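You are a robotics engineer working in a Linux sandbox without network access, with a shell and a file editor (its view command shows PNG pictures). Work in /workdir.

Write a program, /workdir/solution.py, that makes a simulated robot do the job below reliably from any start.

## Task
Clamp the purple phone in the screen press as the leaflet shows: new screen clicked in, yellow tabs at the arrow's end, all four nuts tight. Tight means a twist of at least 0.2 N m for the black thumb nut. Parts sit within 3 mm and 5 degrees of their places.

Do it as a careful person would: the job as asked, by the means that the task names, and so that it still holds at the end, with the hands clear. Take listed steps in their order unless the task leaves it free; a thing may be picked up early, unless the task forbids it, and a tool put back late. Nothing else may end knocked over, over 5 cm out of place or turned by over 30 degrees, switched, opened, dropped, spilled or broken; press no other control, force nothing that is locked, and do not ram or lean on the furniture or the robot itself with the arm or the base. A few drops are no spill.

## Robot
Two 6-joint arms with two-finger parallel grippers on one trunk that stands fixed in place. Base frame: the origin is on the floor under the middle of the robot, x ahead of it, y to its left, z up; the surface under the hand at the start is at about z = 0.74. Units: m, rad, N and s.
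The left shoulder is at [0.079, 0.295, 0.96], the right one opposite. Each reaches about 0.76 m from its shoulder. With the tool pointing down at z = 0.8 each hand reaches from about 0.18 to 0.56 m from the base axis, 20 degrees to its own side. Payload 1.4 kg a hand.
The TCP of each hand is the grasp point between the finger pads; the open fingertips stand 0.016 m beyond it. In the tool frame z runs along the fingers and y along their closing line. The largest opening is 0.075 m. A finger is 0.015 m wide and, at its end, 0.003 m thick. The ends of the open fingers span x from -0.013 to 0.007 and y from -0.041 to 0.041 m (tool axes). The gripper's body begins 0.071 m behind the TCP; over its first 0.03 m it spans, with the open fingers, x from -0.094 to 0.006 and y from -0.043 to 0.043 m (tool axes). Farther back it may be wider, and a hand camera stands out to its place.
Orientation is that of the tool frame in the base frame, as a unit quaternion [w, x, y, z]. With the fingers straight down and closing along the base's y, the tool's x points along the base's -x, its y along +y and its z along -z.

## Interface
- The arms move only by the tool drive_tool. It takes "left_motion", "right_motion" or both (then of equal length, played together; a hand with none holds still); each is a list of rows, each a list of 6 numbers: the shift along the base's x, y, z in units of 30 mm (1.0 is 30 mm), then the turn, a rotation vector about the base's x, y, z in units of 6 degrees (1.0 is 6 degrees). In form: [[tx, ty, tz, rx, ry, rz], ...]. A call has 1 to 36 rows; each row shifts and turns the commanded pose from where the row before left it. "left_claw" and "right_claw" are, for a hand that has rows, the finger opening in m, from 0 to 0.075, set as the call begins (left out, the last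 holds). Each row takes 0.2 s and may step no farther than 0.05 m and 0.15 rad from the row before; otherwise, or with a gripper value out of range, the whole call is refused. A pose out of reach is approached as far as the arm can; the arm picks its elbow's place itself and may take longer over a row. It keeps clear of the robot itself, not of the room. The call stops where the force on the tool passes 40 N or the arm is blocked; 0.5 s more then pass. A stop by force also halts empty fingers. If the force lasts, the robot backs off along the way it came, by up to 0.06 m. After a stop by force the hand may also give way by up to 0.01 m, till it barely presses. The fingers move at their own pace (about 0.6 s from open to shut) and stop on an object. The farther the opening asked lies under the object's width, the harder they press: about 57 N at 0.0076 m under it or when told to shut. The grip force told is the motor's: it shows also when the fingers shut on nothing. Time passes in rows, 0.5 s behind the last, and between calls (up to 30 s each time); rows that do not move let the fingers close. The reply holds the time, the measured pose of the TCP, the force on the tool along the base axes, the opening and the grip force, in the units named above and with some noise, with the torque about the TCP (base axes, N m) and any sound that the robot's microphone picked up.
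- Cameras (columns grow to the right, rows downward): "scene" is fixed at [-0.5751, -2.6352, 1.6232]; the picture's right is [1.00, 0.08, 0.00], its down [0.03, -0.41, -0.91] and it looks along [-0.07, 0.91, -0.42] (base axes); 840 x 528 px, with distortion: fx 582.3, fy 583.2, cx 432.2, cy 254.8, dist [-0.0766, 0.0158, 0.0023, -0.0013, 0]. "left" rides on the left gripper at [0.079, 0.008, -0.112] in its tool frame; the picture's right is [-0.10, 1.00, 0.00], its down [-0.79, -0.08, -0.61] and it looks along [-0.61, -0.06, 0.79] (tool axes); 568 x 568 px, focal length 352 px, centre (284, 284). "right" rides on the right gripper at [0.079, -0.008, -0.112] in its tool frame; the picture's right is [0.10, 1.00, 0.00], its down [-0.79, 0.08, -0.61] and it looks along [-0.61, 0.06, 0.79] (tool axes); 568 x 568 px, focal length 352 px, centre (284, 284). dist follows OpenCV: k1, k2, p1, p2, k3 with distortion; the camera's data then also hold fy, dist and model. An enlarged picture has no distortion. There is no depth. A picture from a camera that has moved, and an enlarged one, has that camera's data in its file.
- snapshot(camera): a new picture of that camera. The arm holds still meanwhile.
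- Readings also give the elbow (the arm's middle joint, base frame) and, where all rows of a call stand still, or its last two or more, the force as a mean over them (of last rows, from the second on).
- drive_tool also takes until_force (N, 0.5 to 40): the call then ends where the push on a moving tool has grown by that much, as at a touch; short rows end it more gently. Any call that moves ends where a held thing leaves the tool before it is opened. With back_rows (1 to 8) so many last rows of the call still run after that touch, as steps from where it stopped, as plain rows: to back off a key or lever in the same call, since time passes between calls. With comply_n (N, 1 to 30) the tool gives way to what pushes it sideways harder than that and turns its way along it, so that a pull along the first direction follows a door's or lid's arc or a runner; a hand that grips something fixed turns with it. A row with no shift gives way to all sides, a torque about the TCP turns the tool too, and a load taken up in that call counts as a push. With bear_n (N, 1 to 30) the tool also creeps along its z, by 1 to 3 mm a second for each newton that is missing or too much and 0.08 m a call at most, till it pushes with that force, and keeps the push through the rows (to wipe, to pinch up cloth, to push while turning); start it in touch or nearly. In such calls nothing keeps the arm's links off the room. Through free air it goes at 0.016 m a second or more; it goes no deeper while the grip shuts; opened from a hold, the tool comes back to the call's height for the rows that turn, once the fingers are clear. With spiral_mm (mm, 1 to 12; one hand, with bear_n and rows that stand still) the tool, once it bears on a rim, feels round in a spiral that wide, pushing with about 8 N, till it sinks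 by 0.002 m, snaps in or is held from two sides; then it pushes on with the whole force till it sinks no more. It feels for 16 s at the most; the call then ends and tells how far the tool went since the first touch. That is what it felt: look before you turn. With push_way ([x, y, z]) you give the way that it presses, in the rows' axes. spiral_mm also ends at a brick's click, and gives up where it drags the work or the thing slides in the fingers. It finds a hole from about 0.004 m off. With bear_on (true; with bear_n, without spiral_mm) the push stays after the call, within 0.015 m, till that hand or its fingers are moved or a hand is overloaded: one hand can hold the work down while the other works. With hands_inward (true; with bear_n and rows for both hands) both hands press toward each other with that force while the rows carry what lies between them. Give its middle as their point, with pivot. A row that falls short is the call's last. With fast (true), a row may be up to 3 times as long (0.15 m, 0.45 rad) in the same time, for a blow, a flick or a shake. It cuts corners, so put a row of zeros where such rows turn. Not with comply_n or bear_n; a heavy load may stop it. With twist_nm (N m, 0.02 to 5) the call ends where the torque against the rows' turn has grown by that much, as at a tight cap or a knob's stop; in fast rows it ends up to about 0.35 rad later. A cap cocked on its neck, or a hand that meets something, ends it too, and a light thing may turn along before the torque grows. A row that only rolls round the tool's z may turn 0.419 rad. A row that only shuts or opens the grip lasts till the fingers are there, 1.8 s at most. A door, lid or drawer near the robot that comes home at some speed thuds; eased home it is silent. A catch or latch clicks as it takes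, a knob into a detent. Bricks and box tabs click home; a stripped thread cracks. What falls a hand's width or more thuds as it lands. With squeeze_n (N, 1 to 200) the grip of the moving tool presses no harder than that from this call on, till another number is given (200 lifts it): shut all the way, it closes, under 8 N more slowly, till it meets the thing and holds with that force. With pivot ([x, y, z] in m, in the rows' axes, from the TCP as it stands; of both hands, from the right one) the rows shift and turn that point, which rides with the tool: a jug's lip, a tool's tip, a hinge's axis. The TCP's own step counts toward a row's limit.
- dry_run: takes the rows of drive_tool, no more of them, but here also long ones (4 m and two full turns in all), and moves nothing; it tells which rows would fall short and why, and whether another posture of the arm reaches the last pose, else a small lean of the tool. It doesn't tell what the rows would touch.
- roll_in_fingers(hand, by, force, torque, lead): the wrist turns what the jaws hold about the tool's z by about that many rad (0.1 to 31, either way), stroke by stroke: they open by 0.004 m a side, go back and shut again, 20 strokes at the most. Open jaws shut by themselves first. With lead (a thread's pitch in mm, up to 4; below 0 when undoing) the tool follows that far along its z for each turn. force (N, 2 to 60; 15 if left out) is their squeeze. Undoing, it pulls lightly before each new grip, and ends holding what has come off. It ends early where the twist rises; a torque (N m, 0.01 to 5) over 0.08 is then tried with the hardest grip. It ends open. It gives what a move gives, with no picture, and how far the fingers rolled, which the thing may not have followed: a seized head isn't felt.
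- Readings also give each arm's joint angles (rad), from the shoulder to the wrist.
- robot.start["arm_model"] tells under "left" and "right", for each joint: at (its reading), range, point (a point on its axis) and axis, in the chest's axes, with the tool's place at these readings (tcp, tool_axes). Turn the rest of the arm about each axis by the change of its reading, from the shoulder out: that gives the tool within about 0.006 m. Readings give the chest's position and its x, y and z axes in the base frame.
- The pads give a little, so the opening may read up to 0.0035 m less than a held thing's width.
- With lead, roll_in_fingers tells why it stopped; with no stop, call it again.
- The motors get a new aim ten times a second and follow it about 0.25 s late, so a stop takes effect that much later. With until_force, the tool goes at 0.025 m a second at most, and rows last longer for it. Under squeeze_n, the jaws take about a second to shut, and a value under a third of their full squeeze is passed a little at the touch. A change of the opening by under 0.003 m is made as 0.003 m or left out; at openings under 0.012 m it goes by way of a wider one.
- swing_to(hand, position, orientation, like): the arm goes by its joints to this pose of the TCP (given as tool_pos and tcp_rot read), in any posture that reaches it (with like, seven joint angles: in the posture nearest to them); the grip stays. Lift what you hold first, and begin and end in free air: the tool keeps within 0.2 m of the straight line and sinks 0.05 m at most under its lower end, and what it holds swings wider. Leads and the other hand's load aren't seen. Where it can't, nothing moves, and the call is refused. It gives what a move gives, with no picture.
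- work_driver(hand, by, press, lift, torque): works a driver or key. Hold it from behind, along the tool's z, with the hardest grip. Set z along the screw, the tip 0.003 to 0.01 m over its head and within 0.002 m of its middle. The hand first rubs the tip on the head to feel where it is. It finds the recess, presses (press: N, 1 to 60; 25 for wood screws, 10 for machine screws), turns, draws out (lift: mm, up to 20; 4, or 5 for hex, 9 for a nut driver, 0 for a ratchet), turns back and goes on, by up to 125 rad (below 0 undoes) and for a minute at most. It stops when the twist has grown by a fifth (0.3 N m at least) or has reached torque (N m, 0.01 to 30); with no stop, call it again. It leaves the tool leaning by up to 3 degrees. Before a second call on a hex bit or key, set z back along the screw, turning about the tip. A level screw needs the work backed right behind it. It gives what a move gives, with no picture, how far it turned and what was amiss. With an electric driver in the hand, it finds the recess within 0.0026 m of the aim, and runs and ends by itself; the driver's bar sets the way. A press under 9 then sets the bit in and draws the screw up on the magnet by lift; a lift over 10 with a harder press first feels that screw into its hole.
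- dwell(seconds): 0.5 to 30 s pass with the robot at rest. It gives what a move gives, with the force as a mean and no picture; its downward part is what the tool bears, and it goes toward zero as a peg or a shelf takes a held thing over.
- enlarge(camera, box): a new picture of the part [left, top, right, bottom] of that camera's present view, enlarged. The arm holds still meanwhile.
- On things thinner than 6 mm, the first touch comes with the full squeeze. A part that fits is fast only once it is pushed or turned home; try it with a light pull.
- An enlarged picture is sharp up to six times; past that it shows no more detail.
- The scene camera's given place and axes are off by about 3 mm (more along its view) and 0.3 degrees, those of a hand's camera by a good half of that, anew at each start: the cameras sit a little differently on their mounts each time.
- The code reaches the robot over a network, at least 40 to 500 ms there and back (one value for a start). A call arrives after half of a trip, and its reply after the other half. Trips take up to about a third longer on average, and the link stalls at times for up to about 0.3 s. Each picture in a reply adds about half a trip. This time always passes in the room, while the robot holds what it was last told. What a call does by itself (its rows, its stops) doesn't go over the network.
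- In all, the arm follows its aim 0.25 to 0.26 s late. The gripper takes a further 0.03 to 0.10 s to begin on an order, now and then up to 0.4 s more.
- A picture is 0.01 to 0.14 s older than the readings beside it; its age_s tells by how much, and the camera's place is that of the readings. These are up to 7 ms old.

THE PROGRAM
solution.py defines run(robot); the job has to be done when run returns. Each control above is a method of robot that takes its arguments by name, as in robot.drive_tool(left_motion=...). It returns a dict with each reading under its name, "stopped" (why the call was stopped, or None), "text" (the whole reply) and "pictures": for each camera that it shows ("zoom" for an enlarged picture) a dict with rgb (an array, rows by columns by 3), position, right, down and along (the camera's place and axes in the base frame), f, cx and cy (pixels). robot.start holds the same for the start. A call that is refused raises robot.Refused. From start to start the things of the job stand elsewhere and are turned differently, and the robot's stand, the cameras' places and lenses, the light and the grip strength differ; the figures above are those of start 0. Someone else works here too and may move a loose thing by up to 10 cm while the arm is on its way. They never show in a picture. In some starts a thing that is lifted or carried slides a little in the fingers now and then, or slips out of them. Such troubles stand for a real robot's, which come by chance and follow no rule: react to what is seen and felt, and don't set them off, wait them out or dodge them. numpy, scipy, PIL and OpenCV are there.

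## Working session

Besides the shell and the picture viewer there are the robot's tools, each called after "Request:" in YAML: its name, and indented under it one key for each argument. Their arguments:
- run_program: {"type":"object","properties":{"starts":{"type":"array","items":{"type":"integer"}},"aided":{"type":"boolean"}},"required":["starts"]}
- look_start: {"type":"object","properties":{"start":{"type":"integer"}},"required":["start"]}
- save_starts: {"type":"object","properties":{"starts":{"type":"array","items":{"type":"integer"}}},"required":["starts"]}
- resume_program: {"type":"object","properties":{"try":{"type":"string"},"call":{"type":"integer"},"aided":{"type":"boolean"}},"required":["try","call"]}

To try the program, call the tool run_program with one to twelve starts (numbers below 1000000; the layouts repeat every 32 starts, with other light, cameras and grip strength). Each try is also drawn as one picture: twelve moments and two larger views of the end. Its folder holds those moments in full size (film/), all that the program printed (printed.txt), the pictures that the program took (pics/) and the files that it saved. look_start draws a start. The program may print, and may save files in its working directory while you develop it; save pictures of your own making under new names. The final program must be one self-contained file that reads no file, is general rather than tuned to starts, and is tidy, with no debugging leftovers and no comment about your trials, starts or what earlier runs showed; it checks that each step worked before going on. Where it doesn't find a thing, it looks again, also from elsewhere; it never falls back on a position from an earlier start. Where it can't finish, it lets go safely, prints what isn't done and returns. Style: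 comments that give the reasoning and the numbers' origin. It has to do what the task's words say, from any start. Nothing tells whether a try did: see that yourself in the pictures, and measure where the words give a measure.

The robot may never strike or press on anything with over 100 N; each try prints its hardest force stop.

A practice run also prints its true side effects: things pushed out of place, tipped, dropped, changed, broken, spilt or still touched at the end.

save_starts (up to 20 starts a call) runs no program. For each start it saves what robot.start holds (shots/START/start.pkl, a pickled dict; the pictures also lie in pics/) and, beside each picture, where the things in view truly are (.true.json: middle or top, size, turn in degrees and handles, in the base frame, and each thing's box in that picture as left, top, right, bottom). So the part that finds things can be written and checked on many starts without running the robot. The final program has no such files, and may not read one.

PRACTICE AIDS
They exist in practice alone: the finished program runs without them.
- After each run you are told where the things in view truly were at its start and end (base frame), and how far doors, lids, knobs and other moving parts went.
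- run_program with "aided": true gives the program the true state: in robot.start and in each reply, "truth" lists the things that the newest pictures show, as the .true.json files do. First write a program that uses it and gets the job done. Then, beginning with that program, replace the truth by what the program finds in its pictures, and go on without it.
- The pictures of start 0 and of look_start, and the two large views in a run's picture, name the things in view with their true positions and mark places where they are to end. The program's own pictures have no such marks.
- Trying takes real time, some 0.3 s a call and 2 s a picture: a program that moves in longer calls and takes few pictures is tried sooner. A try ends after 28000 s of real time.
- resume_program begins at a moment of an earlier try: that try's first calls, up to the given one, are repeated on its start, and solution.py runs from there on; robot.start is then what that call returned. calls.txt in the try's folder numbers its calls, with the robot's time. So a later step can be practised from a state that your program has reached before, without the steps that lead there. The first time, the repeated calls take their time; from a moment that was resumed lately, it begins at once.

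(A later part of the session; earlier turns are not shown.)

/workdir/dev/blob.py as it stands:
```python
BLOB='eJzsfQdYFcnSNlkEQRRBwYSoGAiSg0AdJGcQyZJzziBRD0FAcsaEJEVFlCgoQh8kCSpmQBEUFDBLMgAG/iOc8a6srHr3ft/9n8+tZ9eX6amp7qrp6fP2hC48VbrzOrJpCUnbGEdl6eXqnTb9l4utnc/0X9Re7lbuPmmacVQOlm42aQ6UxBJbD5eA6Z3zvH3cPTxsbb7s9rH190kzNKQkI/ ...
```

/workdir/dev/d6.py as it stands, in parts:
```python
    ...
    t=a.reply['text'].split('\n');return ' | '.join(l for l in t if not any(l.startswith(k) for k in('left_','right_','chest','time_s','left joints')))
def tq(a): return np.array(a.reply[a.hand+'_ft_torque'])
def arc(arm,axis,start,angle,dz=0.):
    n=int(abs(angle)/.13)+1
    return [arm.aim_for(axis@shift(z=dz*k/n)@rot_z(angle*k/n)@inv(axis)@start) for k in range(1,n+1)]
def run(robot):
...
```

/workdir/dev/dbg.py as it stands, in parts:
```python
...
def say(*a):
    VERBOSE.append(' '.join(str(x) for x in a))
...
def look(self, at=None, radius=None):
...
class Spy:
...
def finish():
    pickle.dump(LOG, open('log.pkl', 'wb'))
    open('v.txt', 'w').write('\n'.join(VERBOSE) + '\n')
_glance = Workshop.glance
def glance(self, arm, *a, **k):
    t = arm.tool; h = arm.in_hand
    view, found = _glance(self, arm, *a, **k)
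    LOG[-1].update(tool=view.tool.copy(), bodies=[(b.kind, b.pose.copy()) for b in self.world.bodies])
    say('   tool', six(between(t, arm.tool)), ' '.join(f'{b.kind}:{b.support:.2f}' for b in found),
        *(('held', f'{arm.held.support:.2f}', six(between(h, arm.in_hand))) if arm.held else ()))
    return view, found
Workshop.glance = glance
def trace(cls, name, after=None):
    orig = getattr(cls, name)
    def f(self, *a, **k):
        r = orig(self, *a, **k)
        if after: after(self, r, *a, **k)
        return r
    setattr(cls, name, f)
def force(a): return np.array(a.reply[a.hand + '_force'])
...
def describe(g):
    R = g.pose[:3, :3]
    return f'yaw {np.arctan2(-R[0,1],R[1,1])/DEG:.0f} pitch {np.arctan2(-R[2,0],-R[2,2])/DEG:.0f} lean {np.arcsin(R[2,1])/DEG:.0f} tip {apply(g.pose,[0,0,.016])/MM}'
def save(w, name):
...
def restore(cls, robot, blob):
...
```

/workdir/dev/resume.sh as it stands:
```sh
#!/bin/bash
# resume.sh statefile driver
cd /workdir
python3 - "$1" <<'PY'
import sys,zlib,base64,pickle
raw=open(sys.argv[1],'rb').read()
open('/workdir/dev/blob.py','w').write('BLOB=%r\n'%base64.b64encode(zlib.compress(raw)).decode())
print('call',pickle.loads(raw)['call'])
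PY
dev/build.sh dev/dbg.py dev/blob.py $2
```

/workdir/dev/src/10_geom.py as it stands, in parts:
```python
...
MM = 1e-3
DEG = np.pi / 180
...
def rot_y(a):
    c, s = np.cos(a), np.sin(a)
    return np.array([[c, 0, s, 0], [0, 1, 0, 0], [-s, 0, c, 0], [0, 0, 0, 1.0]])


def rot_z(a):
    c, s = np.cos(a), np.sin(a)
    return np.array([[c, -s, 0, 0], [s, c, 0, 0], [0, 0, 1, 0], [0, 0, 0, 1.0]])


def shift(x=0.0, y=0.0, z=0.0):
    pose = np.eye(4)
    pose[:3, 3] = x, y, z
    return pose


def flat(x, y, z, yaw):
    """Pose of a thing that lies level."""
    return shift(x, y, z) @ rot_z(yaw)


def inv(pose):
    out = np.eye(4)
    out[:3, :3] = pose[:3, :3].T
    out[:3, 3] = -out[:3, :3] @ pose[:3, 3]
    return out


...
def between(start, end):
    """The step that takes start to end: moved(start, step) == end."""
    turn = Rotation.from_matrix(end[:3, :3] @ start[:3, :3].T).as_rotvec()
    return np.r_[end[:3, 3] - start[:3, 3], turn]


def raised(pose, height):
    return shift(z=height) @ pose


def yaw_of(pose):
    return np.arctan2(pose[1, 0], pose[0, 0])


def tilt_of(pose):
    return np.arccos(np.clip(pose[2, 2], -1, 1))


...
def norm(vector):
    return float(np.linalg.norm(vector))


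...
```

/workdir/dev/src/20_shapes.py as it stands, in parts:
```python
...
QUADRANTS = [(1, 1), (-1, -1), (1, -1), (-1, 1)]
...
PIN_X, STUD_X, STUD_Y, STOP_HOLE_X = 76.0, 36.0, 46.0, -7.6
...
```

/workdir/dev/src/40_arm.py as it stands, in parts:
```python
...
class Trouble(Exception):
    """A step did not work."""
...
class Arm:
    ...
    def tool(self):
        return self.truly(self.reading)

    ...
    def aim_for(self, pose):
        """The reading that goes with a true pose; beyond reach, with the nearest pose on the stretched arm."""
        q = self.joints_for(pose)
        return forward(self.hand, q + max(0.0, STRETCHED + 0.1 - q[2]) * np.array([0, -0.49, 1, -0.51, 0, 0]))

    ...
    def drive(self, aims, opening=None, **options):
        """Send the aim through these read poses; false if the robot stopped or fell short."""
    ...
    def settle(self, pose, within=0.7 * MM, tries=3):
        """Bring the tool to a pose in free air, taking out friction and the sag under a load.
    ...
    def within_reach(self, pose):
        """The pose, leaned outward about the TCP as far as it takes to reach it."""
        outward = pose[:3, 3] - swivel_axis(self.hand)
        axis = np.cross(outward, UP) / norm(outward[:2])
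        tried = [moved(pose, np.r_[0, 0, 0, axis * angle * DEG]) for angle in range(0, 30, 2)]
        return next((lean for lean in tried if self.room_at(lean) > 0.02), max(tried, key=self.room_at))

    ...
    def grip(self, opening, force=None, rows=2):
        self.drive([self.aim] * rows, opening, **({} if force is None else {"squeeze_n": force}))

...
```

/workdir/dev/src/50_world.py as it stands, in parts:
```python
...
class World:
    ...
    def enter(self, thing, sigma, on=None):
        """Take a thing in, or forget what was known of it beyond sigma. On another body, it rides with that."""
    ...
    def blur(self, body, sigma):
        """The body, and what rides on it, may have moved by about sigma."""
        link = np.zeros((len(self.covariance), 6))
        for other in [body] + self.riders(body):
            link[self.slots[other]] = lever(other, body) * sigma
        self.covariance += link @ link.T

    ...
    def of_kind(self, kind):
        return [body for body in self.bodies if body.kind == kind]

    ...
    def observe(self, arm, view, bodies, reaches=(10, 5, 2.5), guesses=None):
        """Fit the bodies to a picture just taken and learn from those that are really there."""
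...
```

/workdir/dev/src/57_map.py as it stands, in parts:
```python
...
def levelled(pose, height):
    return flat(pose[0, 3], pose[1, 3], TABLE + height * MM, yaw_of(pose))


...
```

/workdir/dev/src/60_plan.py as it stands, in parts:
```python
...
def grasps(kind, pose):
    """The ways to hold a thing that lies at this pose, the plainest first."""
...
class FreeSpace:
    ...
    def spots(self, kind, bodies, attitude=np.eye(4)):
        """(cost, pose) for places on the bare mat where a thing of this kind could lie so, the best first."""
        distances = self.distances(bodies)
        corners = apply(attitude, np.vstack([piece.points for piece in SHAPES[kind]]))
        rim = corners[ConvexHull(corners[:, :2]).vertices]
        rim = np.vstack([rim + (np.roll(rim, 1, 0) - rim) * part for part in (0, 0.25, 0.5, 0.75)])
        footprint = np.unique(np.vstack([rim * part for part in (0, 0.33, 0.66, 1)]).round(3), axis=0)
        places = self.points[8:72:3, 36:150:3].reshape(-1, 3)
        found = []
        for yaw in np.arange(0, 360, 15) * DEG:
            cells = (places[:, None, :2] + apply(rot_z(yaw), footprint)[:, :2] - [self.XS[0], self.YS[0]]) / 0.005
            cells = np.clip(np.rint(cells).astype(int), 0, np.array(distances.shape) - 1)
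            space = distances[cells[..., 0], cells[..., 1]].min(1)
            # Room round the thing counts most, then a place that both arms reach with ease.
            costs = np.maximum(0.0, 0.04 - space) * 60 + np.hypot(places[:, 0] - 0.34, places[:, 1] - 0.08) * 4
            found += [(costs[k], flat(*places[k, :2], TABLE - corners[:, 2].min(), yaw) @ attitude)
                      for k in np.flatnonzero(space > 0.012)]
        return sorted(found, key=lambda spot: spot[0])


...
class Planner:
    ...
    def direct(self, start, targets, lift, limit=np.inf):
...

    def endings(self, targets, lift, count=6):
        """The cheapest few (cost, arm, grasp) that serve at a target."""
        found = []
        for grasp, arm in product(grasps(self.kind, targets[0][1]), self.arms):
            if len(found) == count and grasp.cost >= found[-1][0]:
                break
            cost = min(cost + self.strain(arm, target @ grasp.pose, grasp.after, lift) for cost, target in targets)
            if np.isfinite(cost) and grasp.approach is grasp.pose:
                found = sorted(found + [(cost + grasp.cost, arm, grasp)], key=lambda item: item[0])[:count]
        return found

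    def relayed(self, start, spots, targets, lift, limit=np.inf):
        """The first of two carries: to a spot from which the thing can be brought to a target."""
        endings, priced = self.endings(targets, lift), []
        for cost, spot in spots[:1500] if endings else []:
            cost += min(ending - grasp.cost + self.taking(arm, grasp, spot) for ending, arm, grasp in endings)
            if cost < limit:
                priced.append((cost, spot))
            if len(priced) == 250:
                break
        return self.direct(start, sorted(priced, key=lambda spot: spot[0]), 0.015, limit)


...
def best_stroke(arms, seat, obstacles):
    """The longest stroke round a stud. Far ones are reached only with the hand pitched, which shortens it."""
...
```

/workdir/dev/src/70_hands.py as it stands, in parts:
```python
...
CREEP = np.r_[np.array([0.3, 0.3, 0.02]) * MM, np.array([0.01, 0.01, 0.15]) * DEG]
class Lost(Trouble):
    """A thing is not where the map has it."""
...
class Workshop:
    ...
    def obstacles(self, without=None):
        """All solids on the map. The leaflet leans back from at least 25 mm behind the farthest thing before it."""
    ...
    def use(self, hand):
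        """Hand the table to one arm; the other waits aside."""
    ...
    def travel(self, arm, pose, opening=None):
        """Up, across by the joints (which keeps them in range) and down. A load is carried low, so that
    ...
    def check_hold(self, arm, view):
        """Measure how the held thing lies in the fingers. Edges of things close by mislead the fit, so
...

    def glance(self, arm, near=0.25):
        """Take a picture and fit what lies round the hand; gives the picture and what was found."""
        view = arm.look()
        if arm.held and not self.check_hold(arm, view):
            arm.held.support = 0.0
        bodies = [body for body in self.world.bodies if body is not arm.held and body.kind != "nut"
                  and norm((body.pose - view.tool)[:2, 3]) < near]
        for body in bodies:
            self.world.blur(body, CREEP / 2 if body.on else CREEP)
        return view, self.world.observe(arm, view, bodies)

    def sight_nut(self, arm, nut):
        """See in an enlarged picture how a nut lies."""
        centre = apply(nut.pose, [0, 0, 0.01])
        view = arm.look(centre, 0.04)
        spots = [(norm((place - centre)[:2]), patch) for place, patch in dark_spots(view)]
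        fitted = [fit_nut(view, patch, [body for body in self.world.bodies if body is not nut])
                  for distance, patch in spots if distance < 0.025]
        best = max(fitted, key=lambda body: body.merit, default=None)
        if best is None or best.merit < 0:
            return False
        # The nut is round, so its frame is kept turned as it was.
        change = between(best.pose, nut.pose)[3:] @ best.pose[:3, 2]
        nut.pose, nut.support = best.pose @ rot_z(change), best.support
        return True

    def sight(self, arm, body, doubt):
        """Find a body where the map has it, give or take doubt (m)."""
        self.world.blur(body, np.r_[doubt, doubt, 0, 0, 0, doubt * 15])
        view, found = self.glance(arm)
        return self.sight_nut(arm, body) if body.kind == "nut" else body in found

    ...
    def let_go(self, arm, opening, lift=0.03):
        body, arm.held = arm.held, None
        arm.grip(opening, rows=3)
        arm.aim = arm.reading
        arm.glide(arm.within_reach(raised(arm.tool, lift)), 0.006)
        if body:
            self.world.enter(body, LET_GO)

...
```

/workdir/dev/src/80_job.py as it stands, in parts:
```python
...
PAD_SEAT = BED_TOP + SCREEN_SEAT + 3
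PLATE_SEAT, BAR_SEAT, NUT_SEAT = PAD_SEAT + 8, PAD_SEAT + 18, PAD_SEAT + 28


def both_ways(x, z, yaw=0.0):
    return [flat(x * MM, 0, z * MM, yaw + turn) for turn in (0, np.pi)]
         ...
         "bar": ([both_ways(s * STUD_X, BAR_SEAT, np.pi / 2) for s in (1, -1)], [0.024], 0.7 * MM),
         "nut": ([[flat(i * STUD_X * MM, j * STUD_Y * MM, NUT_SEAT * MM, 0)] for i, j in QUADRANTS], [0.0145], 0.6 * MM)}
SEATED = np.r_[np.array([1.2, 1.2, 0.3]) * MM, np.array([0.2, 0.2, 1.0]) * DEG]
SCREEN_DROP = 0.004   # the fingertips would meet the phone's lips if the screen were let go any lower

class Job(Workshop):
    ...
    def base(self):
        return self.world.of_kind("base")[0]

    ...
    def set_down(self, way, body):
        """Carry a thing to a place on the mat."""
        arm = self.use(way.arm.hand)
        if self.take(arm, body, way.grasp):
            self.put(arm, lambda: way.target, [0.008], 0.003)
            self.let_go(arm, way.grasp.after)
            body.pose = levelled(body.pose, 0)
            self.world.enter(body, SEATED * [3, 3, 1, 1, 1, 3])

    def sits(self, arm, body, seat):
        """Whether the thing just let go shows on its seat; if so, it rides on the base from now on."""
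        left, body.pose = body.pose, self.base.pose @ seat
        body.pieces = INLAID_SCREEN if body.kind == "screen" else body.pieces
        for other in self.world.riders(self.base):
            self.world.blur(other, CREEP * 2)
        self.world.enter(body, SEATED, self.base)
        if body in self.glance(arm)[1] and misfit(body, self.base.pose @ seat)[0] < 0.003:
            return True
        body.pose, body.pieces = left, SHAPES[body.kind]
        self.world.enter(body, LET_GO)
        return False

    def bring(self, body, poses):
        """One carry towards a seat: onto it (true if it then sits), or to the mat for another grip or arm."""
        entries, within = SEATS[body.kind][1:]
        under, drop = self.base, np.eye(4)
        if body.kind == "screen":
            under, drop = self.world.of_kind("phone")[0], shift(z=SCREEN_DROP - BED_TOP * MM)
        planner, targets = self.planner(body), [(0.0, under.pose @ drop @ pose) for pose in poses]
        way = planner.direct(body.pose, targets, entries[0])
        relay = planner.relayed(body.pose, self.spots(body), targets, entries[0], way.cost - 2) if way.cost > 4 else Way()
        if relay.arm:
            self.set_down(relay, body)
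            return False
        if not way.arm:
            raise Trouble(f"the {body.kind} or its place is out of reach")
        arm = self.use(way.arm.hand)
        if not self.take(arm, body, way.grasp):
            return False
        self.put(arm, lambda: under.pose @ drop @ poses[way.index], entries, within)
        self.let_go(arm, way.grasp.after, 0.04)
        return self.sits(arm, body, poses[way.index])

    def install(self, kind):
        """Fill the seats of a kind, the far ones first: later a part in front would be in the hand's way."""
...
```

```bash
cd /workdir/dev; python3 - <<'E'
s=open('src/60_plan.py').read()
s=s.replace("def endings(self, targets, lift, count=6):","def endings(self, start, targets, lift, count=6):").replace("product(grasps(self.kind, targets[0][1]), self.arms)","product(grasps(self.kind, start), self.arms)")
s=s.replace("endings, priced = self.endings(targets, lift), []","endings, priced = self.endings(spots[0][1], targets, lift) if spots else [], []")
s=s.replace("        return sorted(found, key=lambda spot: spot[0])\n","        return sorted(found, key=lambda spot: spot[0])[:1500]\n").replace("for cost, spot in spots[:1500] if endings else []:","for cost, spot in spots if endings else []:")
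open('src/60_plan.py','w').write(s)
s=open('src/70_hands.py').read()
old=s[s.index('    def glance'):s.index('    def sight_nut')]
new='''    def glance(self, arm):
        """Take a picture and fit what lies round the hand; gives the bodies that were found."""
        view = arm.look()
        if arm.held:
            self.check_hold(arm, view)
        bodies = [body for body in self.world.bodies if body is not arm.held and (body.on or body.kind != "nut")
                  and norm((body.pose - view.tool)[:2, 3]) < (0.03 if body.kind == "nut" else 0.25)]
        for body in bodies:
            if body.kind != "nut":
                self.world.blur(body, CREEP / 2 if body.on else CREEP)
        return self.world.observe(arm, view, bodies)

'''
s=s.replace(old,new).replace("view, found = self.glance(arm)","found = self.glance(arm)")
open('src/70_hands.py','w').write(s)
s=open('dbg.py').read()
s=s.replace("view, found = _glance(self, arm, *a, **k)","found = _glance(self, arm, *a, **k)").replace("tool=view.tool.copy(), bodies","tool=arm.tool, bodies").replace("return view, found","return found")
s+='''
def tq(a): return np.array(a.reply[a.hand+'_ft_torque'])
trace(Job, 'turn_nut', lambda s, r, k, nut, angle, *a, **kw: say('turn', s.world.of_kind('nut').index(nut), f'h {s.height(nut)/MM:.2f} sup {nut.support:.2f} asked {angle/DEG:.0f} got', r, 'T', tq(k.arm).round(2).tolist(), 'F', force(k.arm), 'w', k.arm.width, 't', k.arm.reply['time_s']))
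'''
open('dbg.py','w').write(s)
s=open('src/80_job.py').read()
s=s.replace("if body in self.glance(arm)[1] and","if body in self.glance(arm) and")
s=s.replace('''"nut": ([[flat(i * STUD_X * MM, j * STUD_Y * MM, NUT_SEAT * MM, 0)] for i, j in QUADRANTS], [0.0145], 0.6 * MM)}''',
'''"nut": ([[flat(i * STUD_X * MM, j * STUD_Y * MM, THREAD_START * MM, turn * DEG) for turn in range(0, 360, 15)]
                  for i, j in QUADRANTS], [0.009], 0.6 * MM)}''')
s=s.replace('''PLATE_SEAT, BAR_SEAT, NUT_SEAT = PAD_SEAT + 8, PAD_SEAT + 18, PAD_SEAT + 28
''','''PLATE_SEAT, BAR_SEAT, NUT_SEAT = PAD_SEAT + 8, PAD_SEAT + 18, PAD_SEAT + 28
THREAD_START = 64.0   # a nut slides down its stud this far, and then sinks by the M6 pitch with each turn
PITCH = 1 * MM
''')
s=s.replace('''SCREEN_DROP =''','''ON_STUD = np.r_[np.array([0.25, 0.25, 1.0]) * MM, np.array([1.0, 1.0, 0.01]) * DEG]
SCREEN_DROP =''')
s=s.replace("self.world.enter(body, SEATED, self.base)",'self.world.enter(body, ON_STUD if body.kind == "nut" else SEATED, self.base)')
s=s.replace('''            body.pose = levelled(body.pose, 0)
''','''            body.pose = levelled(body.pose, 0) if tilt_of(way.target) < 30 * DEG else way.target
''')
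s=s.replace('''    def bring(self, body, poses):
        """One carry towards a seat: onto it (true if it then sits), or to the mat for another grip or arm."""
''','''    def stand_up(self, nut):
        """One carry that leaves a nut on its collar, or else on its rim and facing so that the next one can.
        Let go with up to 20 degrees of lean it rights itself: it would tip over only past 35."""
        nut.pose = nut.pose @ rot_z(np.arctan2(-nut.pose[2, 1], -nut.pose[2, 0]))
        upright = sorted(((cost + lean / 8, pose) for lean in (0, 10, 20)
                          for cost, pose in self.spots(nut, rot_y(lean * DEG))[:400]), key=lambda spot: spot[0])
        planner = self.planner(nut)
        way = planner.direct(nut.pose, upright, 0.015)
        if not way.arm:
            way = planner.relayed(nut.pose, self.spots(nut, rot_y(np.pi / 2)), upright[:300], 0.015)
        if not way.arm:
            raise Trouble("a nut cannot be stood up")
        self.set_down(way, nut)

    def bring(self, body, poses):
        """One carry towards a seat: onto it (true if it then sits), or to the mat for another grip or arm."""
        if body.kind == "nut" and tilt_of(body.pose) > 10 * DEG:
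            self.stand_up(body)
            return False
''')
s+='''
    # -- the nuts

    def height(self, nut):
        """How far a nut is over the bar."""
        return (inv(self.base.pose) @ nut.pose)[2, 3] - NUT_SEAT * MM

    def stroke_for(self, nut):
        stroke = best_stroke(self.arms.values(), self.upright(nut), self.obstacles(nut))
        if stroke is None:
            raise Trouble("a nut is out of reach for turning")
        return stroke

    def upright(self, nut):
        """The nut's place, with the base's axes."""
        return shift(*(nut.pose - self.base.pose)[:3, 3]) @ self.base.pose

    def hand_at(self, stroke, nut, yaw):
        return self.upright(nut) @ rot_z(yaw) @ stroke.grasp.pose

    def reach_for(self, stroke, nut):
        """Bring the open jaws round a nut on its stud."""
        arm = self.use(stroke.arm.hand)
        self.travel(arm, arm.within_reach(raised(self.hand_at(stroke, nut, stroke.first), 0.035)), stroke.grasp.before)
        self.world.blur(self.base, CREEP * 5)
        if nut not in self.glance(arm):
            raise Lost(self.base)
        arm.settle(self.hand_at(stroke, nut, stroke.first))

    def arc(self, stroke, nut, first, last, pace, push=0.0):
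        yaws = np.linspace(first, last, int(abs(last - first) / pace) + 2)[1:]
        return [stroke.arm.aim_for(raised(self.hand_at(stroke, nut, yaw), -push)) for yaw in yaws]

    def turn_nut(self, stroke, nut, angle, squeeze, twist, pace):
        """One stroke clockwise, leaving the jaws shut. Gives the angle turned and whether the twist ended it."""
        arm = stroke.arm
        self.world.blur(nut, [0, 0, 0.2 * MM, 0, 0, 0])
        self.glance(arm)
        if norm(between(arm.tool, self.hand_at(stroke, nut, stroke.first))[:3]) > 1.5 * MM:
            arm.settle(self.hand_at(stroke, nut, stroke.first))
        arm.grip(0.0, squeeze, rows=1)
        if abs(arm.width - stroke.grasp.width) > 0.003:
            raise Trouble("the fingers missed a nut")
        start = arm.reading
        arm.drive(self.arc(stroke, nut, stroke.first, stroke.first - angle, pace, 1.5 * MM), twist_nm=twist)
        turned = (-yaw_of(arm.reading @ inv(start)) + 0.5) % (2 * np.pi) - 0.5
        nut.pose = raised(nut.pose, -PITCH * turned / (2 * np.pi))
        return turned, bool(arm.reply["stopped"])

    def swing_back(self, stroke, nut, turned):
        arm = stroke.arm
        arm.grip(stroke.grasp.before, rows=1)
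        arm.drive(self.arc(stroke, nut, stroke.first - turned, stroke.first, 0.135))
        arm.settle(self.hand_at(stroke, nut, stroke.first), 1.2 * MM)

    def leave(self, stroke):
        self.let_go(stroke.arm, stroke.grasp.before, 0.03)

    def run_down(self, nut, stroke):
        """Turn a nut down to just over the bar. One nut drawn up alone would tip the stack."""
        self.reach_for(stroke, nut)
        total = 0.0
        while total < 10 * 2 * np.pi:
            angle = min(stroke.first - stroke.last, 2 * np.pi * (self.height(nut) - 0.6 * MM) / PITCH)
            turned, stopped = self.turn_nut(stroke, nut, max(angle, 0.3), 20, 0.25, 0.135)
            total += max(turned, 0.5)
            if self.height(nut) < 0.8 * MM:
                break
            self.swing_back(stroke, nut, turned)
        self.leave(stroke)

    def tighten(self, nuts, strokes):
        for _ in range(8):
            tight = 0
            for nut in nuts:
                self.reach_for(strokes[nut], nut)
                turned, stopped = self.turn_nut(strokes[nut], nut, min(strokes[nut].first - strokes[nut].last, 110 * DEG), 50, 0.25, 0.06)
                self.leave(strokes[nut])
                tight += stopped
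            if tight == 4:
                return True
'''
open('src/80_job.py','w').write(s)
E
cat > d8.py <<'E'
def run(robot):
    w=restore(Job,Spy(robot),BLOB)
    try:
        w.install('nut');save(w,'nuts')
        nuts=w.world.of_kind('nut');strokes={n:w.stroke_for(n) for n in nuts}
        for n,k in strokes.items(): say('stroke',n.pose[:3,3]/MM,k.arm.hand,describe(k.grasp),(k.first-k.last)/DEG)
        for n in nuts: w.run_down(n,strokes[n])
        save(w,'down')
    except Exception: traceback.print_exc()
    finish()
E
cd ..; dev/resume.sh runs/021_start0/bar.state dev/d8.py
```

```text
call 290
```

Request:
resume_program:
  try: "021_start0"
  call: 290

```text
start 0: the program ran to its end; ended at 1810 s after 465 calls; force stops 0; side effects: none; picture: runs/024_start0/film.png
truly, at the start (base frame, m): screen press base middle [0.524, 0.173, 0.775], turned -76.0 degrees; purple phone middle [0.328, 0.431, 0.756], turned -87.0 degrees; yellow cushion pad middle [0.508, 0.441, 0.756], turned -87.0 degrees; pressure plate middle [0.558, -0.112, 0.757], turned -96.0 degrees; blue end stop middle [0.381, 0.167, 0.753], turned -36.0 degrees; red clamp bar middle [0.484, -0.105, 0.757], turned -96.0 degrees; blue end stop middle [0.292, 0.186, 0.753], turned 172.0 degrees; red clamp bar middle [0.429, -0.099, 0.757], turned -96.0 degrees; new black screen middle [0.418, 0.436, 0.753], turned -87.0 degrees; black thumb nut middle [0.363, 0.092, 0.748], turned 56.0 degrees; black thumb nut middle [0.295, -0.012, 0.748], turned -76.0 degrees; black thumb nut middle [0.366, -0.12, 0.753], turned -96.0 degrees; black thumb nut middle [0.278, -0.194, 0.748], turned 166.0 degrees; clamp rest middle [0.469, -0.103, 0.746], turned -96.0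 degrees; phone rest middle [0.418, 0.436, 0.746], turned -87.0 degrees; leaflet middle [0.753, 0.231, 0.873], turned -89.0 degrees
truly, at the end (base frame, m): screen press base middle [0.525, 0.173, 0.775], turned -77.0 degrees; purple phone middle [0.523, 0.174, 0.766], turned -76.0 degrees; yellow cushion pad middle [0.524, 0.173, 0.775], turned 104.0 degrees; pressure plate middle [0.524, 0.172, 0.784], turned -77.0 degrees; blue end stop middle [0.54, 0.106, 0.769], turned -76.0 degrees; red clamp bar middle [0.534, 0.138, 0.794], turned 13.0 degrees; blue end stop middle [0.508, 0.24, 0.769], turned 103.0 degrees; red clamp bar middle [0.516, 0.207, 0.794], turned 13.0 degrees; new black screen middle [0.523, 0.174, 0.769], turned -77.0 degrees; black thumb nut middle [0.578, 0.149, 0.807], turned 59.0 degrees; black thumb nut middle [0.561, 0.219, 0.808], turned -104.0 degrees; black thumb nut middle [0.488, 0.127, 0.808], turned 152.0 degrees; black thumb nut middle [0.471, 0.197, 0.808], turned 166.0 degrees; phone rest middle [0.418, 0.436, 0.746], turned -87.0 degrees; leaflet middle [0.753, 0.231, 0.873], turned -89.0 degrees; clamp rest middle [0.469, -0.103, 0.746], turned -96.0 degrees
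```

```bash
cd /workdir; grep -E "^(plan|sits|click|put|take|  call|turn|stroke|==|  nut)" runs/024_start0/v.txt | sed -E 's/np.float64\(([-0-9]*\.[0-9]{2})[0-9]*\)/\1/' | cut -c1-170
```

```text
plan nut left 1.0 yaw -0 pitch -15 lean 0 tip [-3.6  0.   6.1] to [585.4 134.9 804.1]
  nut True [368.1  83.7 743.2] 1 0.93
  nut True [367.7  83.8 742.8] 0 0.9
take nut True
put True
sits nut True 0.79
plan nut left 0.2 yaw -0 pitch -0 lean 0 tip [-2.   0.   4.8] to [571.2 204.8 804. ]
  nut True [295.9 -19.3 742.9] 1 0.97
  nut True [295.8 -20.  742.8] 1 0.94
take nut True
put True
sits nut True 0.74
plan nut left 0.0 yaw 60 pitch -0 lean 0 tip [-1.  -1.7  4.8] to [494.4 115.3 804.3]
  nut True [ 362.9 -130.6  748.7] 0 0.98
  nut True [ 364.2 -129.1  748. ] 1 1.0
take nut True
put True
sits nut True 0.85
plan nut left 0.9 yaw 180 pitch -10 lean 0 tip [ 3.1 -0.   5.6] to [480.5 185.5 804.3]
  nut True [ 272.1 -200.7  745.3] 1 0.89
  nut True [ 272.6 -200.4  744.6] 1 0.85
take nut True
put True
sits nut True 0.9
== saved nuts at call 442
stroke [584.7 134.7 804. ] left yaw -0 pitch 40 lean 0 tip [2.1 0.  6.2] 140.00000000000003
stroke [494.5 116.1 804.1] left yaw -0 pitch 10 lean 0 tip [-0.8  0.   5. ] 200.00000000000003
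stroke [570.1 205.2 803.5] left yaw -0 pitch 20 lean 0 tip [0.3 0.  5.2] 160.00000000000003
stroke [479.8 186.5 803.9] left yaw -0 pitch -0 lean 0 tip [-2.   0.   4.8] 199.99999999999997
turn 0 h 5.24 sup 0.96 asked 140 got (2.43, False) T [0.12, 0.22, 0.06] F [-15.6  -2.6 -13.5] w 0.0248 t 938.2
turn 0 h 4.94 sup 0.96 asked 140 got (2.43, False) T [-0.07, 0.26, 0.09] F [-5.  -1.8 -5.2] w 0.025 t 954.1
turn 0 h 4.58 sup 0.94 asked 140 got (2.43, False) T [0.0, 0.18, 0.05] F [-17.2  -3.4 -14.2] w 0.0254 t 973.0
turn 0 h 4.20 sup 1.00 asked 140 got (2.42, False) T [-0.06, 0.22, 0.07] F [ 2.2 -3.2 -7.7] w 0.0248 t 989.6
turn 0 h 3.84 sup 0.94 asked 140 got (2.42, False) T [-0.07, 0.25, 0.09] F [ -2.8  -3.3 -10.6] w 0.0252 t 1005.7
turn 0 h 3.42 sup 1.00 asked 140 got (2.42, False) T [0.09, 0.31, 0.06] F [ 13.9  -3.6 -14. ] w 0.0252 t 1024.7
turn 0 h 3.08 sup 0.98 asked 140 got (2.42, False) T [0.11, 0.21, 0.09] F [ 1.  -3.4 -8.4] w 0.0248 t 1040.7
turn 0 h 2.75 sup 0.94 asked 140 got (2.43, False) T [0.08, 0.2, 0.04] F [12.8 -2.1 -4.8] w 0.0252 t 1060.1
turn 0 h 2.37 sup 0.94 asked 140 got (2.42, False) T [0.06, 0.34, 0.01] F [14.9 -4.  -9.2] w 0.025 t 1076.2
turn 0 h 1.95 sup 0.98 asked 140 got (2.42, False) T [0.06, 0.29, 0.07] F [13.5 -2.7 -8.9] w 0.0248 t 1092.5
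turn 0 h 1.58 sup 0.94 asked 140 got (2.42, False) T [0.01, 0.37, 0.01] F [14.4 -2.6 -2.4] w 0.0252 t 1111.5
turn 0 h 1.23 sup 0.94 asked 140 got (2.42, False) T [-0.06, 0.21, 0.08] F [-7.4 -1.7 -4.5] w 0.0248 t 1130.5
turn 0 h 0.85 sup 0.98 asked 140 got (2.42, False) T [0.12, 0.31, 0.12] F [15.9 -3.5 -7.2] w 0.025 t 1146.7
turn 0 h 0.59 sup 1.00 asked 88 got (1.54, False) T [-0.02, -0.09, 0.07] F [-6.9  0.6  0.6] w 0.0254 t 1164.2
turn 1 h 4.96 sup 0.89 asked 200 got (3.48, False) T [-0.01, 0.17, 0.09] F [ 7.8 -3.5  2.8] w 0.025 t 1196.7
turn 1 h 4.51 sup 0.89 asked 200 got (3.48, False) T [-0.06, 0.07, 0.07] F [-0.4  0.1  0.8] w 0.025 t 1215.8
turn 1 h 3.97 sup 0.87 asked 200 got (3.48, False) T [-0.08, 0.09, 0.08] F [-7.   2.1 -0.1] w 0.0248 t 1234.9
turn 1 h 3.49 sup 0.87 asked 200 got (3.48, False) T [-0.06, 0.04, 0.09] F [-5.6  1.6 -0.5] w 0.025 t 1254.0
turn 1 h 2.93 sup 0.82 asked 200 got (3.48, False) T [-0.02, -0.01, 0.04] F [ 4.  -2.1  3.2] w 0.0248 t 1276.0
turn 1 h 2.48 sup 0.87 asked 200 got (3.47, False) T [-0.03, -0.13, 0.07] F [-8.8  3.3  0.3] w 0.0248 t 1309.4
turn 1 h 1.92 sup 0.80 asked 200 got (3.48, False) T [-0.12, -0.12, 0.03] F [-4.5  1.5  0.2] w 0.025 t 1331.3
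turn 1 h 1.37 sup 0.85 asked 200 got (3.48, False) T [-0.09, -0.12, 0.07] F [-7.5  2.3  1. ] w 0.0247 t 1356.4
turn 1 h 0.84 sup 0.85 asked 200 got (3.48, False) T [-0.12, -0.14, 0.08] F [-8.6  2.2 -0.6] w 0.025 t 1375.4
turn 1 h 0.65 sup 0.85 asked 86 got (1.48, False) T [0.13, 0.05, 0.13] F [ 1.2 -1.   0.8] w 0.025 t 1400.1
turn 2 h 4.73 sup 0.94 asked 160 got (2.78, False) T [0.07, 0.24, 0.05] F [11.7 -2.  -0.1] w 0.0252 t 1427.1
turn 2 h 4.38 sup 0.98 asked 160 got (2.77, False) T [0.13, 0.25, 0.08] F [12.6 -2.5 -0.6] w 0.0248 t 1447.1
turn 2 h 3.98 sup 0.96 asked 160 got (2.78, False) T [0.11, 0.12, 0.11] F [-4.3 -0.8 -5.1] w 0.0248 t 1464.0
turn 2 h 3.56 sup 0.95 asked 160 got (2.77, False) T [0.09, 0.16, 0.06] F [10.1 -2.   1.1] w 0.025 t 1481.0
turn 2 h 3.14 sup 0.94 asked 160 got (2.77, False) T [0.04, 0.18, 0.06] F [ 3.7 -1.1  0.7] w 0.025 t 1498.0
turn 2 h 2.68 sup 0.96 asked 160 got (2.77, False) T [0.18, 0.16, 0.07] F [12.2 -2.6  1. ] w 0.0248 t 1515.5
turn 2 h 2.25 sup 0.96 asked 160 got (2.78, False) T [0.08, 0.15, 0.06] F [11.4 -0.8  1.5] w 0.0248 t 1533.1
turn 2 h 1.83 sup 0.98 asked 160 got (2.78, False) T [0.09, 0.2, 0.04] F [-1.7 -0.7 -0.3] w 0.0252 t 1564.6
turn 2 h 1.40 sup 0.96 asked 160 got (2.77, False) T [0.02, 0.26, 0.09] F [ 8.5 -1.5 -0.7] w 0.025 t 1581.7
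turn 2 h 0.96 sup 0.97 asked 160 got (2.77, False) T [0.1, 0.31, 0.06] F [12.  -1.4  1. ] w 0.0248 t 1598.9
turn 2 h 0.62 sup 0.94 asked 131 got (2.27, False) T [0.02, -0.07, 0.05] F [-11.1   1.4   0.6] w 0.0248 t 1615.2
turn 3 h 4.92 sup 0.90 asked 200 got (3.47, False) T [-0.04, -0.12, 0.08] F [ 4.8 -0.3  1.7] w 0.025 t 1642.6
turn 3 h 4.37 sup 0.92 asked 200 got (3.47, False) T [-0.1, -0.09, 0.07] F [ 3.9 -3.1  2.4] w 0.0247 t 1661.7
turn 3 h 3.83 sup 0.92 asked 200 got (3.48, False) T [-0.07, 0.04, 0.08] F [ 4.7 -2.1  3.6] w 0.025 t 1680.6
turn 3 h 3.31 sup 0.94 asked 200 got (3.48, False) T [-0.06, 0.05, 0.07] F [ 4.6 -2.8  3.4] w 0.025 t 1699.4
turn 3 h 2.75 sup 0.93 asked 200 got (3.48, False) T [-0.14, 0.04, 0.09] F [ 5.5 -2.4  2.8] w 0.0247 t 1727.3
turn 3 h 2.16 sup 0.95 asked 200 got (3.48, False) T [-0.08, -0.08, 0.07] F [ 4.6 -1.8  1.5] w 0.025 t 1746.0
turn 3 h 1.61 sup 0.90 asked 200 got (3.48, False) T [-0.06, 0.02, 0.08] F [ 5.  -2.   3.3] w 0.0248 t 1764.9
turn 3 h 0.97 sup 0.86 asked 200 got (3.48, False) T [0.04, -0.02, 0.08] F [ 3.1 -1.3  1.7] w 0.0248 t 1783.6
turn 3 h 0.61 sup 0.92 asked 133 got (2.29, False) T [-0.02, -0.19, 0.06] F [ 3.8 -1.3  3.9] w 0.025 t 1806.7
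== saved down at call 755
```

```bash
cd /workdir; ls; ls dev dev/src; wc -l dev/src/*.py; cat dev/build.sh dev/resume.sh; cat dev/dbg.py
```

```text
__pycache__
dev
pics
runs
shots
solution.py
start0
dev:
base0.py
blob.py
build.sh
bundle.py
calib.py
camerr.py
collect_arm.py
d1.py
d2.py
d3.py
d4.py
d5.py
d6.py
d7.py
d8.py
d_survey.py
dbg.py
env.py
errdata.pkl
init.pkl
kin.py
kin0.py
layouts.png
layouts.py
lm.py
m.py
models0.py
resume.sh
show.py
src
t1.py
t10.py
t11.py
t12.py
t13.py
t14.py
t15.py
t16.py
t17.py
t2.py
t3.py
t4.py
t5.py
t6.py
t7.py
t8.py
t9.py
truthworld.py
v.png
v1.png

dev/src:
10_geom.py
20_shapes.py
30_vision.py
40_arm.py
50_world.py
55_find.py
57_map.py
60_plan.py
70_hands.py
80_job.py
  160 dev/src/10_geom.py
  131 dev/src/20_shapes.py
  254 dev/src/30_vision.py
  166 dev/src/40_arm.py
  101 dev/src/50_world.py
  155 dev/src/55_find.py
   63 dev/src/57_map.py
  220 dev/src/60_plan.py
  304 dev/src/70_hands.py
  227 dev/src/80_job.py
 1781 total
#!/bin/bash
# build.sh [extra files]: concatenate the sources (and test drivers) into solution.py
cd /workdir; cat dev/src/*.py "$@" > solution.py; python3 -m py_compile solution.py
#!/bin/bash
# resume.sh statefile driver
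cd /workdir
python3 - "$1" <<'PY'
import sys,zlib,base64,pickle
raw=open(sys.argv[1],'rb').read()
open('/workdir/dev/blob.py','w').write('BLOB=%r\n'%base64.b64encode(zlib.compress(raw)).decode())
print('call',pickle.loads(raw)['call'])
PY
dev/build.sh dev/dbg.py dev/blob.py $2


# ---- development hooks
import pickle, time, traceback
np.set_printoptions(precision=1, suppress=True, linewidth=200)
LOG = []
VERBOSE = []
def say(*a):
    VERBOSE.append(' '.join(str(x) for x in a))
def six(d): return np.r_[d[:3] / MM, d[3:] / DEG]
_look = Arm.look
def look(self, at=None, radius=None):
    v = _look(self, at, radius)
    import sys
    f = sys._getframe(1)
    LOG.append(dict(tag=f.f_code.co_name + '<' + f.f_back.f_code.co_name, hand=self.hand, t=self.reply['time_s'], call=NCALL[0],
                    reply={k: x for k, x in self.reply.items() if k not in ('pictures', 'arm_model', 'truth')},
                    png=cv2.imencode('.jpg', np.rint(v.rgb / np.float32(self.gain)).astype(np.uint8), [1, 97, cv2.IMWRITE_JPEG_SAMPLING_FACTOR, 0x111111])[1], gain=self.gain.copy(), f=v.f, c=v.centre + .5, tool=v.tool.copy(), mount=self.mount.copy(),
                    width=self.width, held=self.held and self.world.bodies.index(self.held), bodies=[(b.kind, b.pose.copy()) for b in self.world.bodies]))
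    say(f'  [pic {len(LOG) - 1} call {NCALL[0]} t {self.reply["time_s"]:.0f} {LOG[-1]["tag"]}]')
    return v
Arm.look = look
NCALL = [0]
class Spy:
    def __init__(s, r): s.r = r; s.start = r.start; s.Refused = r.Refused
    def __getattr__(s, n):
        def f(**k):
            NCALL[0] += 1
            out = getattr(s.r, n)(**k)
            if out.get('stopped') or 'short by' in out['text'] or out.get('sound') or 'heard' in out['text']:
                say('  call', NCALL[0], n, 'stopped', out.get('stopped'), [l for l in out['text'].split('\n') if 'short' in l or 'sound' in l or 'heard' in l])
            return out
        return f
_drive = Arm.drive
def finish():
    pickle.dump(LOG, open('log.pkl', 'wb'))
    open('v.txt', 'w').write('\n'.join(VERBOSE) + '\n')
_glance = Workshop.glance
def glance(self, arm, *a, **k):
    t = arm.tool; h = arm.in_hand
    found = _glance(self, arm, *a, **k)
    LOG[-1].update(tool=arm.tool, bodies=[(b.kind, b.pose.copy()) for b in self.world.bodies])
    say('   tool', six(between(t, arm.tool)), ' '.join(f'{b.kind}:{b.support:.2f}' for b in found),
        *(('held', f'{arm.held.support:.2f}', six(between(h, arm.in_hand))) if arm.held else ()))
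    return found
Workshop.glance = glance
def trace(cls, name, after=None):
    orig = getattr(cls, name)
    def f(self, *a, **k):
        r = orig(self, *a, **k)
        if after: after(self, r, *a, **k)
        return r
    setattr(cls, name, f)
def force(a): return np.array(a.reply[a.hand + '_force'])
trace(Arm, 'settle', lambda s, r, pose, *a, **k: say('  settle', s.hand, six(between(pose, s.tool)), 'F', force(s)))
trace(Arm, 'grip', lambda s, r, o, *a, **k: say('  grip', s.hand, o, '->', s.width, s.reply[s.hand + '_finger_force'], 'F', force(s)))
trace(Workshop, 'sight_nut', lambda s, r, arm, n: say('  nut', r, n.pose[:3, 3] / MM, round(tilt_of(n.pose) / DEG), round(n.support, 2)))
_misfit = misfit
def misfit(body, pose):
    r = _misfit(body, pose); say('   misfit', body.kind, np.array(r) / MM, six(between(pose, body.pose))); return r
def describe(g):
    R = g.pose[:3, :3]
    return f'yaw {np.arctan2(-R[0,1],R[1,1])/DEG:.0f} pitch {np.arctan2(-R[2,0],-R[2,2])/DEG:.0f} lean {np.arcsin(R[2,1])/DEG:.0f} tip {apply(g.pose,[0,0,.016])/MM}'
def save(w, name):
    rb = w.robot; w.robot = None
    for a in w.arms.values(): a.robot = None; a.reply = {k: v for k, v in a.reply.items() if k != 'pictures'}
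    st = dict(arms={h: {k: v for k, v in a.__dict__.items() if k not in ('world', 'held')} for h, a in w.arms.items()},
              held={h: a.held and w.world.bodies.index(a.held) for h, a in w.arms.items()},
              bodies=[(b.kind, b.pose, w.world.slots[b]) for b in w.world.bodies], on=[bool(b.on) for b in w.world.bodies], slots={h: w.world.slots[a] for h, a in w.arms.items()},
              cov=w.world.covariance, bare=w.free.bare, parked=w.parked, edge=w.edge, call=NCALL[0],
              pics={h: {k: (np.zeros((568, 1, 1), np.uint8) if k == 'rgb' else v) for k, v in p.items()} for h, p in rb.start['pictures'].items() if h in SIDE})
    pickle.dump(st, open(name + '.state', 'wb')); w.robot = rb
    for a in w.arms.values(): a.robot = rb
    say('== saved', name, 'at call', NCALL[0])
def restore(cls, robot, blob):
    import base64, zlib
    st = pickle.loads(zlib.decompress(base64.b64decode(blob)))
    w = cls.__new__(cls); w.robot = robot; w.world = World(); w.free = FreeSpace(); w.free.bare = st['bare']
    w.parked = st['parked']; w.edge = st['edge']; w.sightings = {}; w.arms = {}; w.world.covariance = st['cov']; NCALL[0] = st['call']
    robot.start = dict(robot.start); robot.start['pictures'] = st['pics']
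    for k, p, s in st['bodies']:
        b = Body(k, p); w.world.bodies.append(b); w.world.slots[b] = s; w.sightings[b] = 1
    for b, on in zip(w.world.bodies, st.get('on', [])):
        if on:
            b.on = w.world.of_kind('base')[0]
            if b.kind == 'screen': b.pieces = INLAID_SCREEN
    for h, d in st['arms'].items():
        a = Arm.__new__(Arm); a.__dict__.update(d); a.robot = robot; a.world = w.world; w.world.slots[a] = st['slots'][h]
        a.held = None if st['held'][h] is None else w.world.bodies[st['held'][h]]; w.arms[h] = a
    return w

def way_text(w): return 'X' if not w.arm else f'{w.arm.hand} {w.cost:.1f} {describe(w.grasp)}{" skew" if w.grasp.approach is not w.grasp.pose else ""} to {w.target[:3,3]/MM}'
trace(Planner, 'direct', lambda s, r, *a, **k: say('plan', s.kind, way_text(r)))
trace(Workshop, 'take', lambda s, r, a, b, g: say('take', b.kind, r))
trace(Workshop, 'put', lambda s, r, *a, **k: say('put', r))
trace(Job, 'sits', lambda s, r, a, b, *k: say('sits', b.kind, r, round(b.support, 2)))

def tq(a): return np.array(a.reply[a.hand+'_ft_torque'])
trace(Job, 'turn_nut', lambda s, r, k, nut, angle, *a, **kw: say('turn', s.world.of_kind('nut').index(nut), f'h {s.height(nut)/MM:.2f} sup {nut.support:.2f} asked {angle/DEG:.0f} got', r, 'T', tq(k.arm).round(2).tolist(), 'F', force(k.arm), 'w', k.arm.width, 't', k.arm.reply['time_s']))
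```

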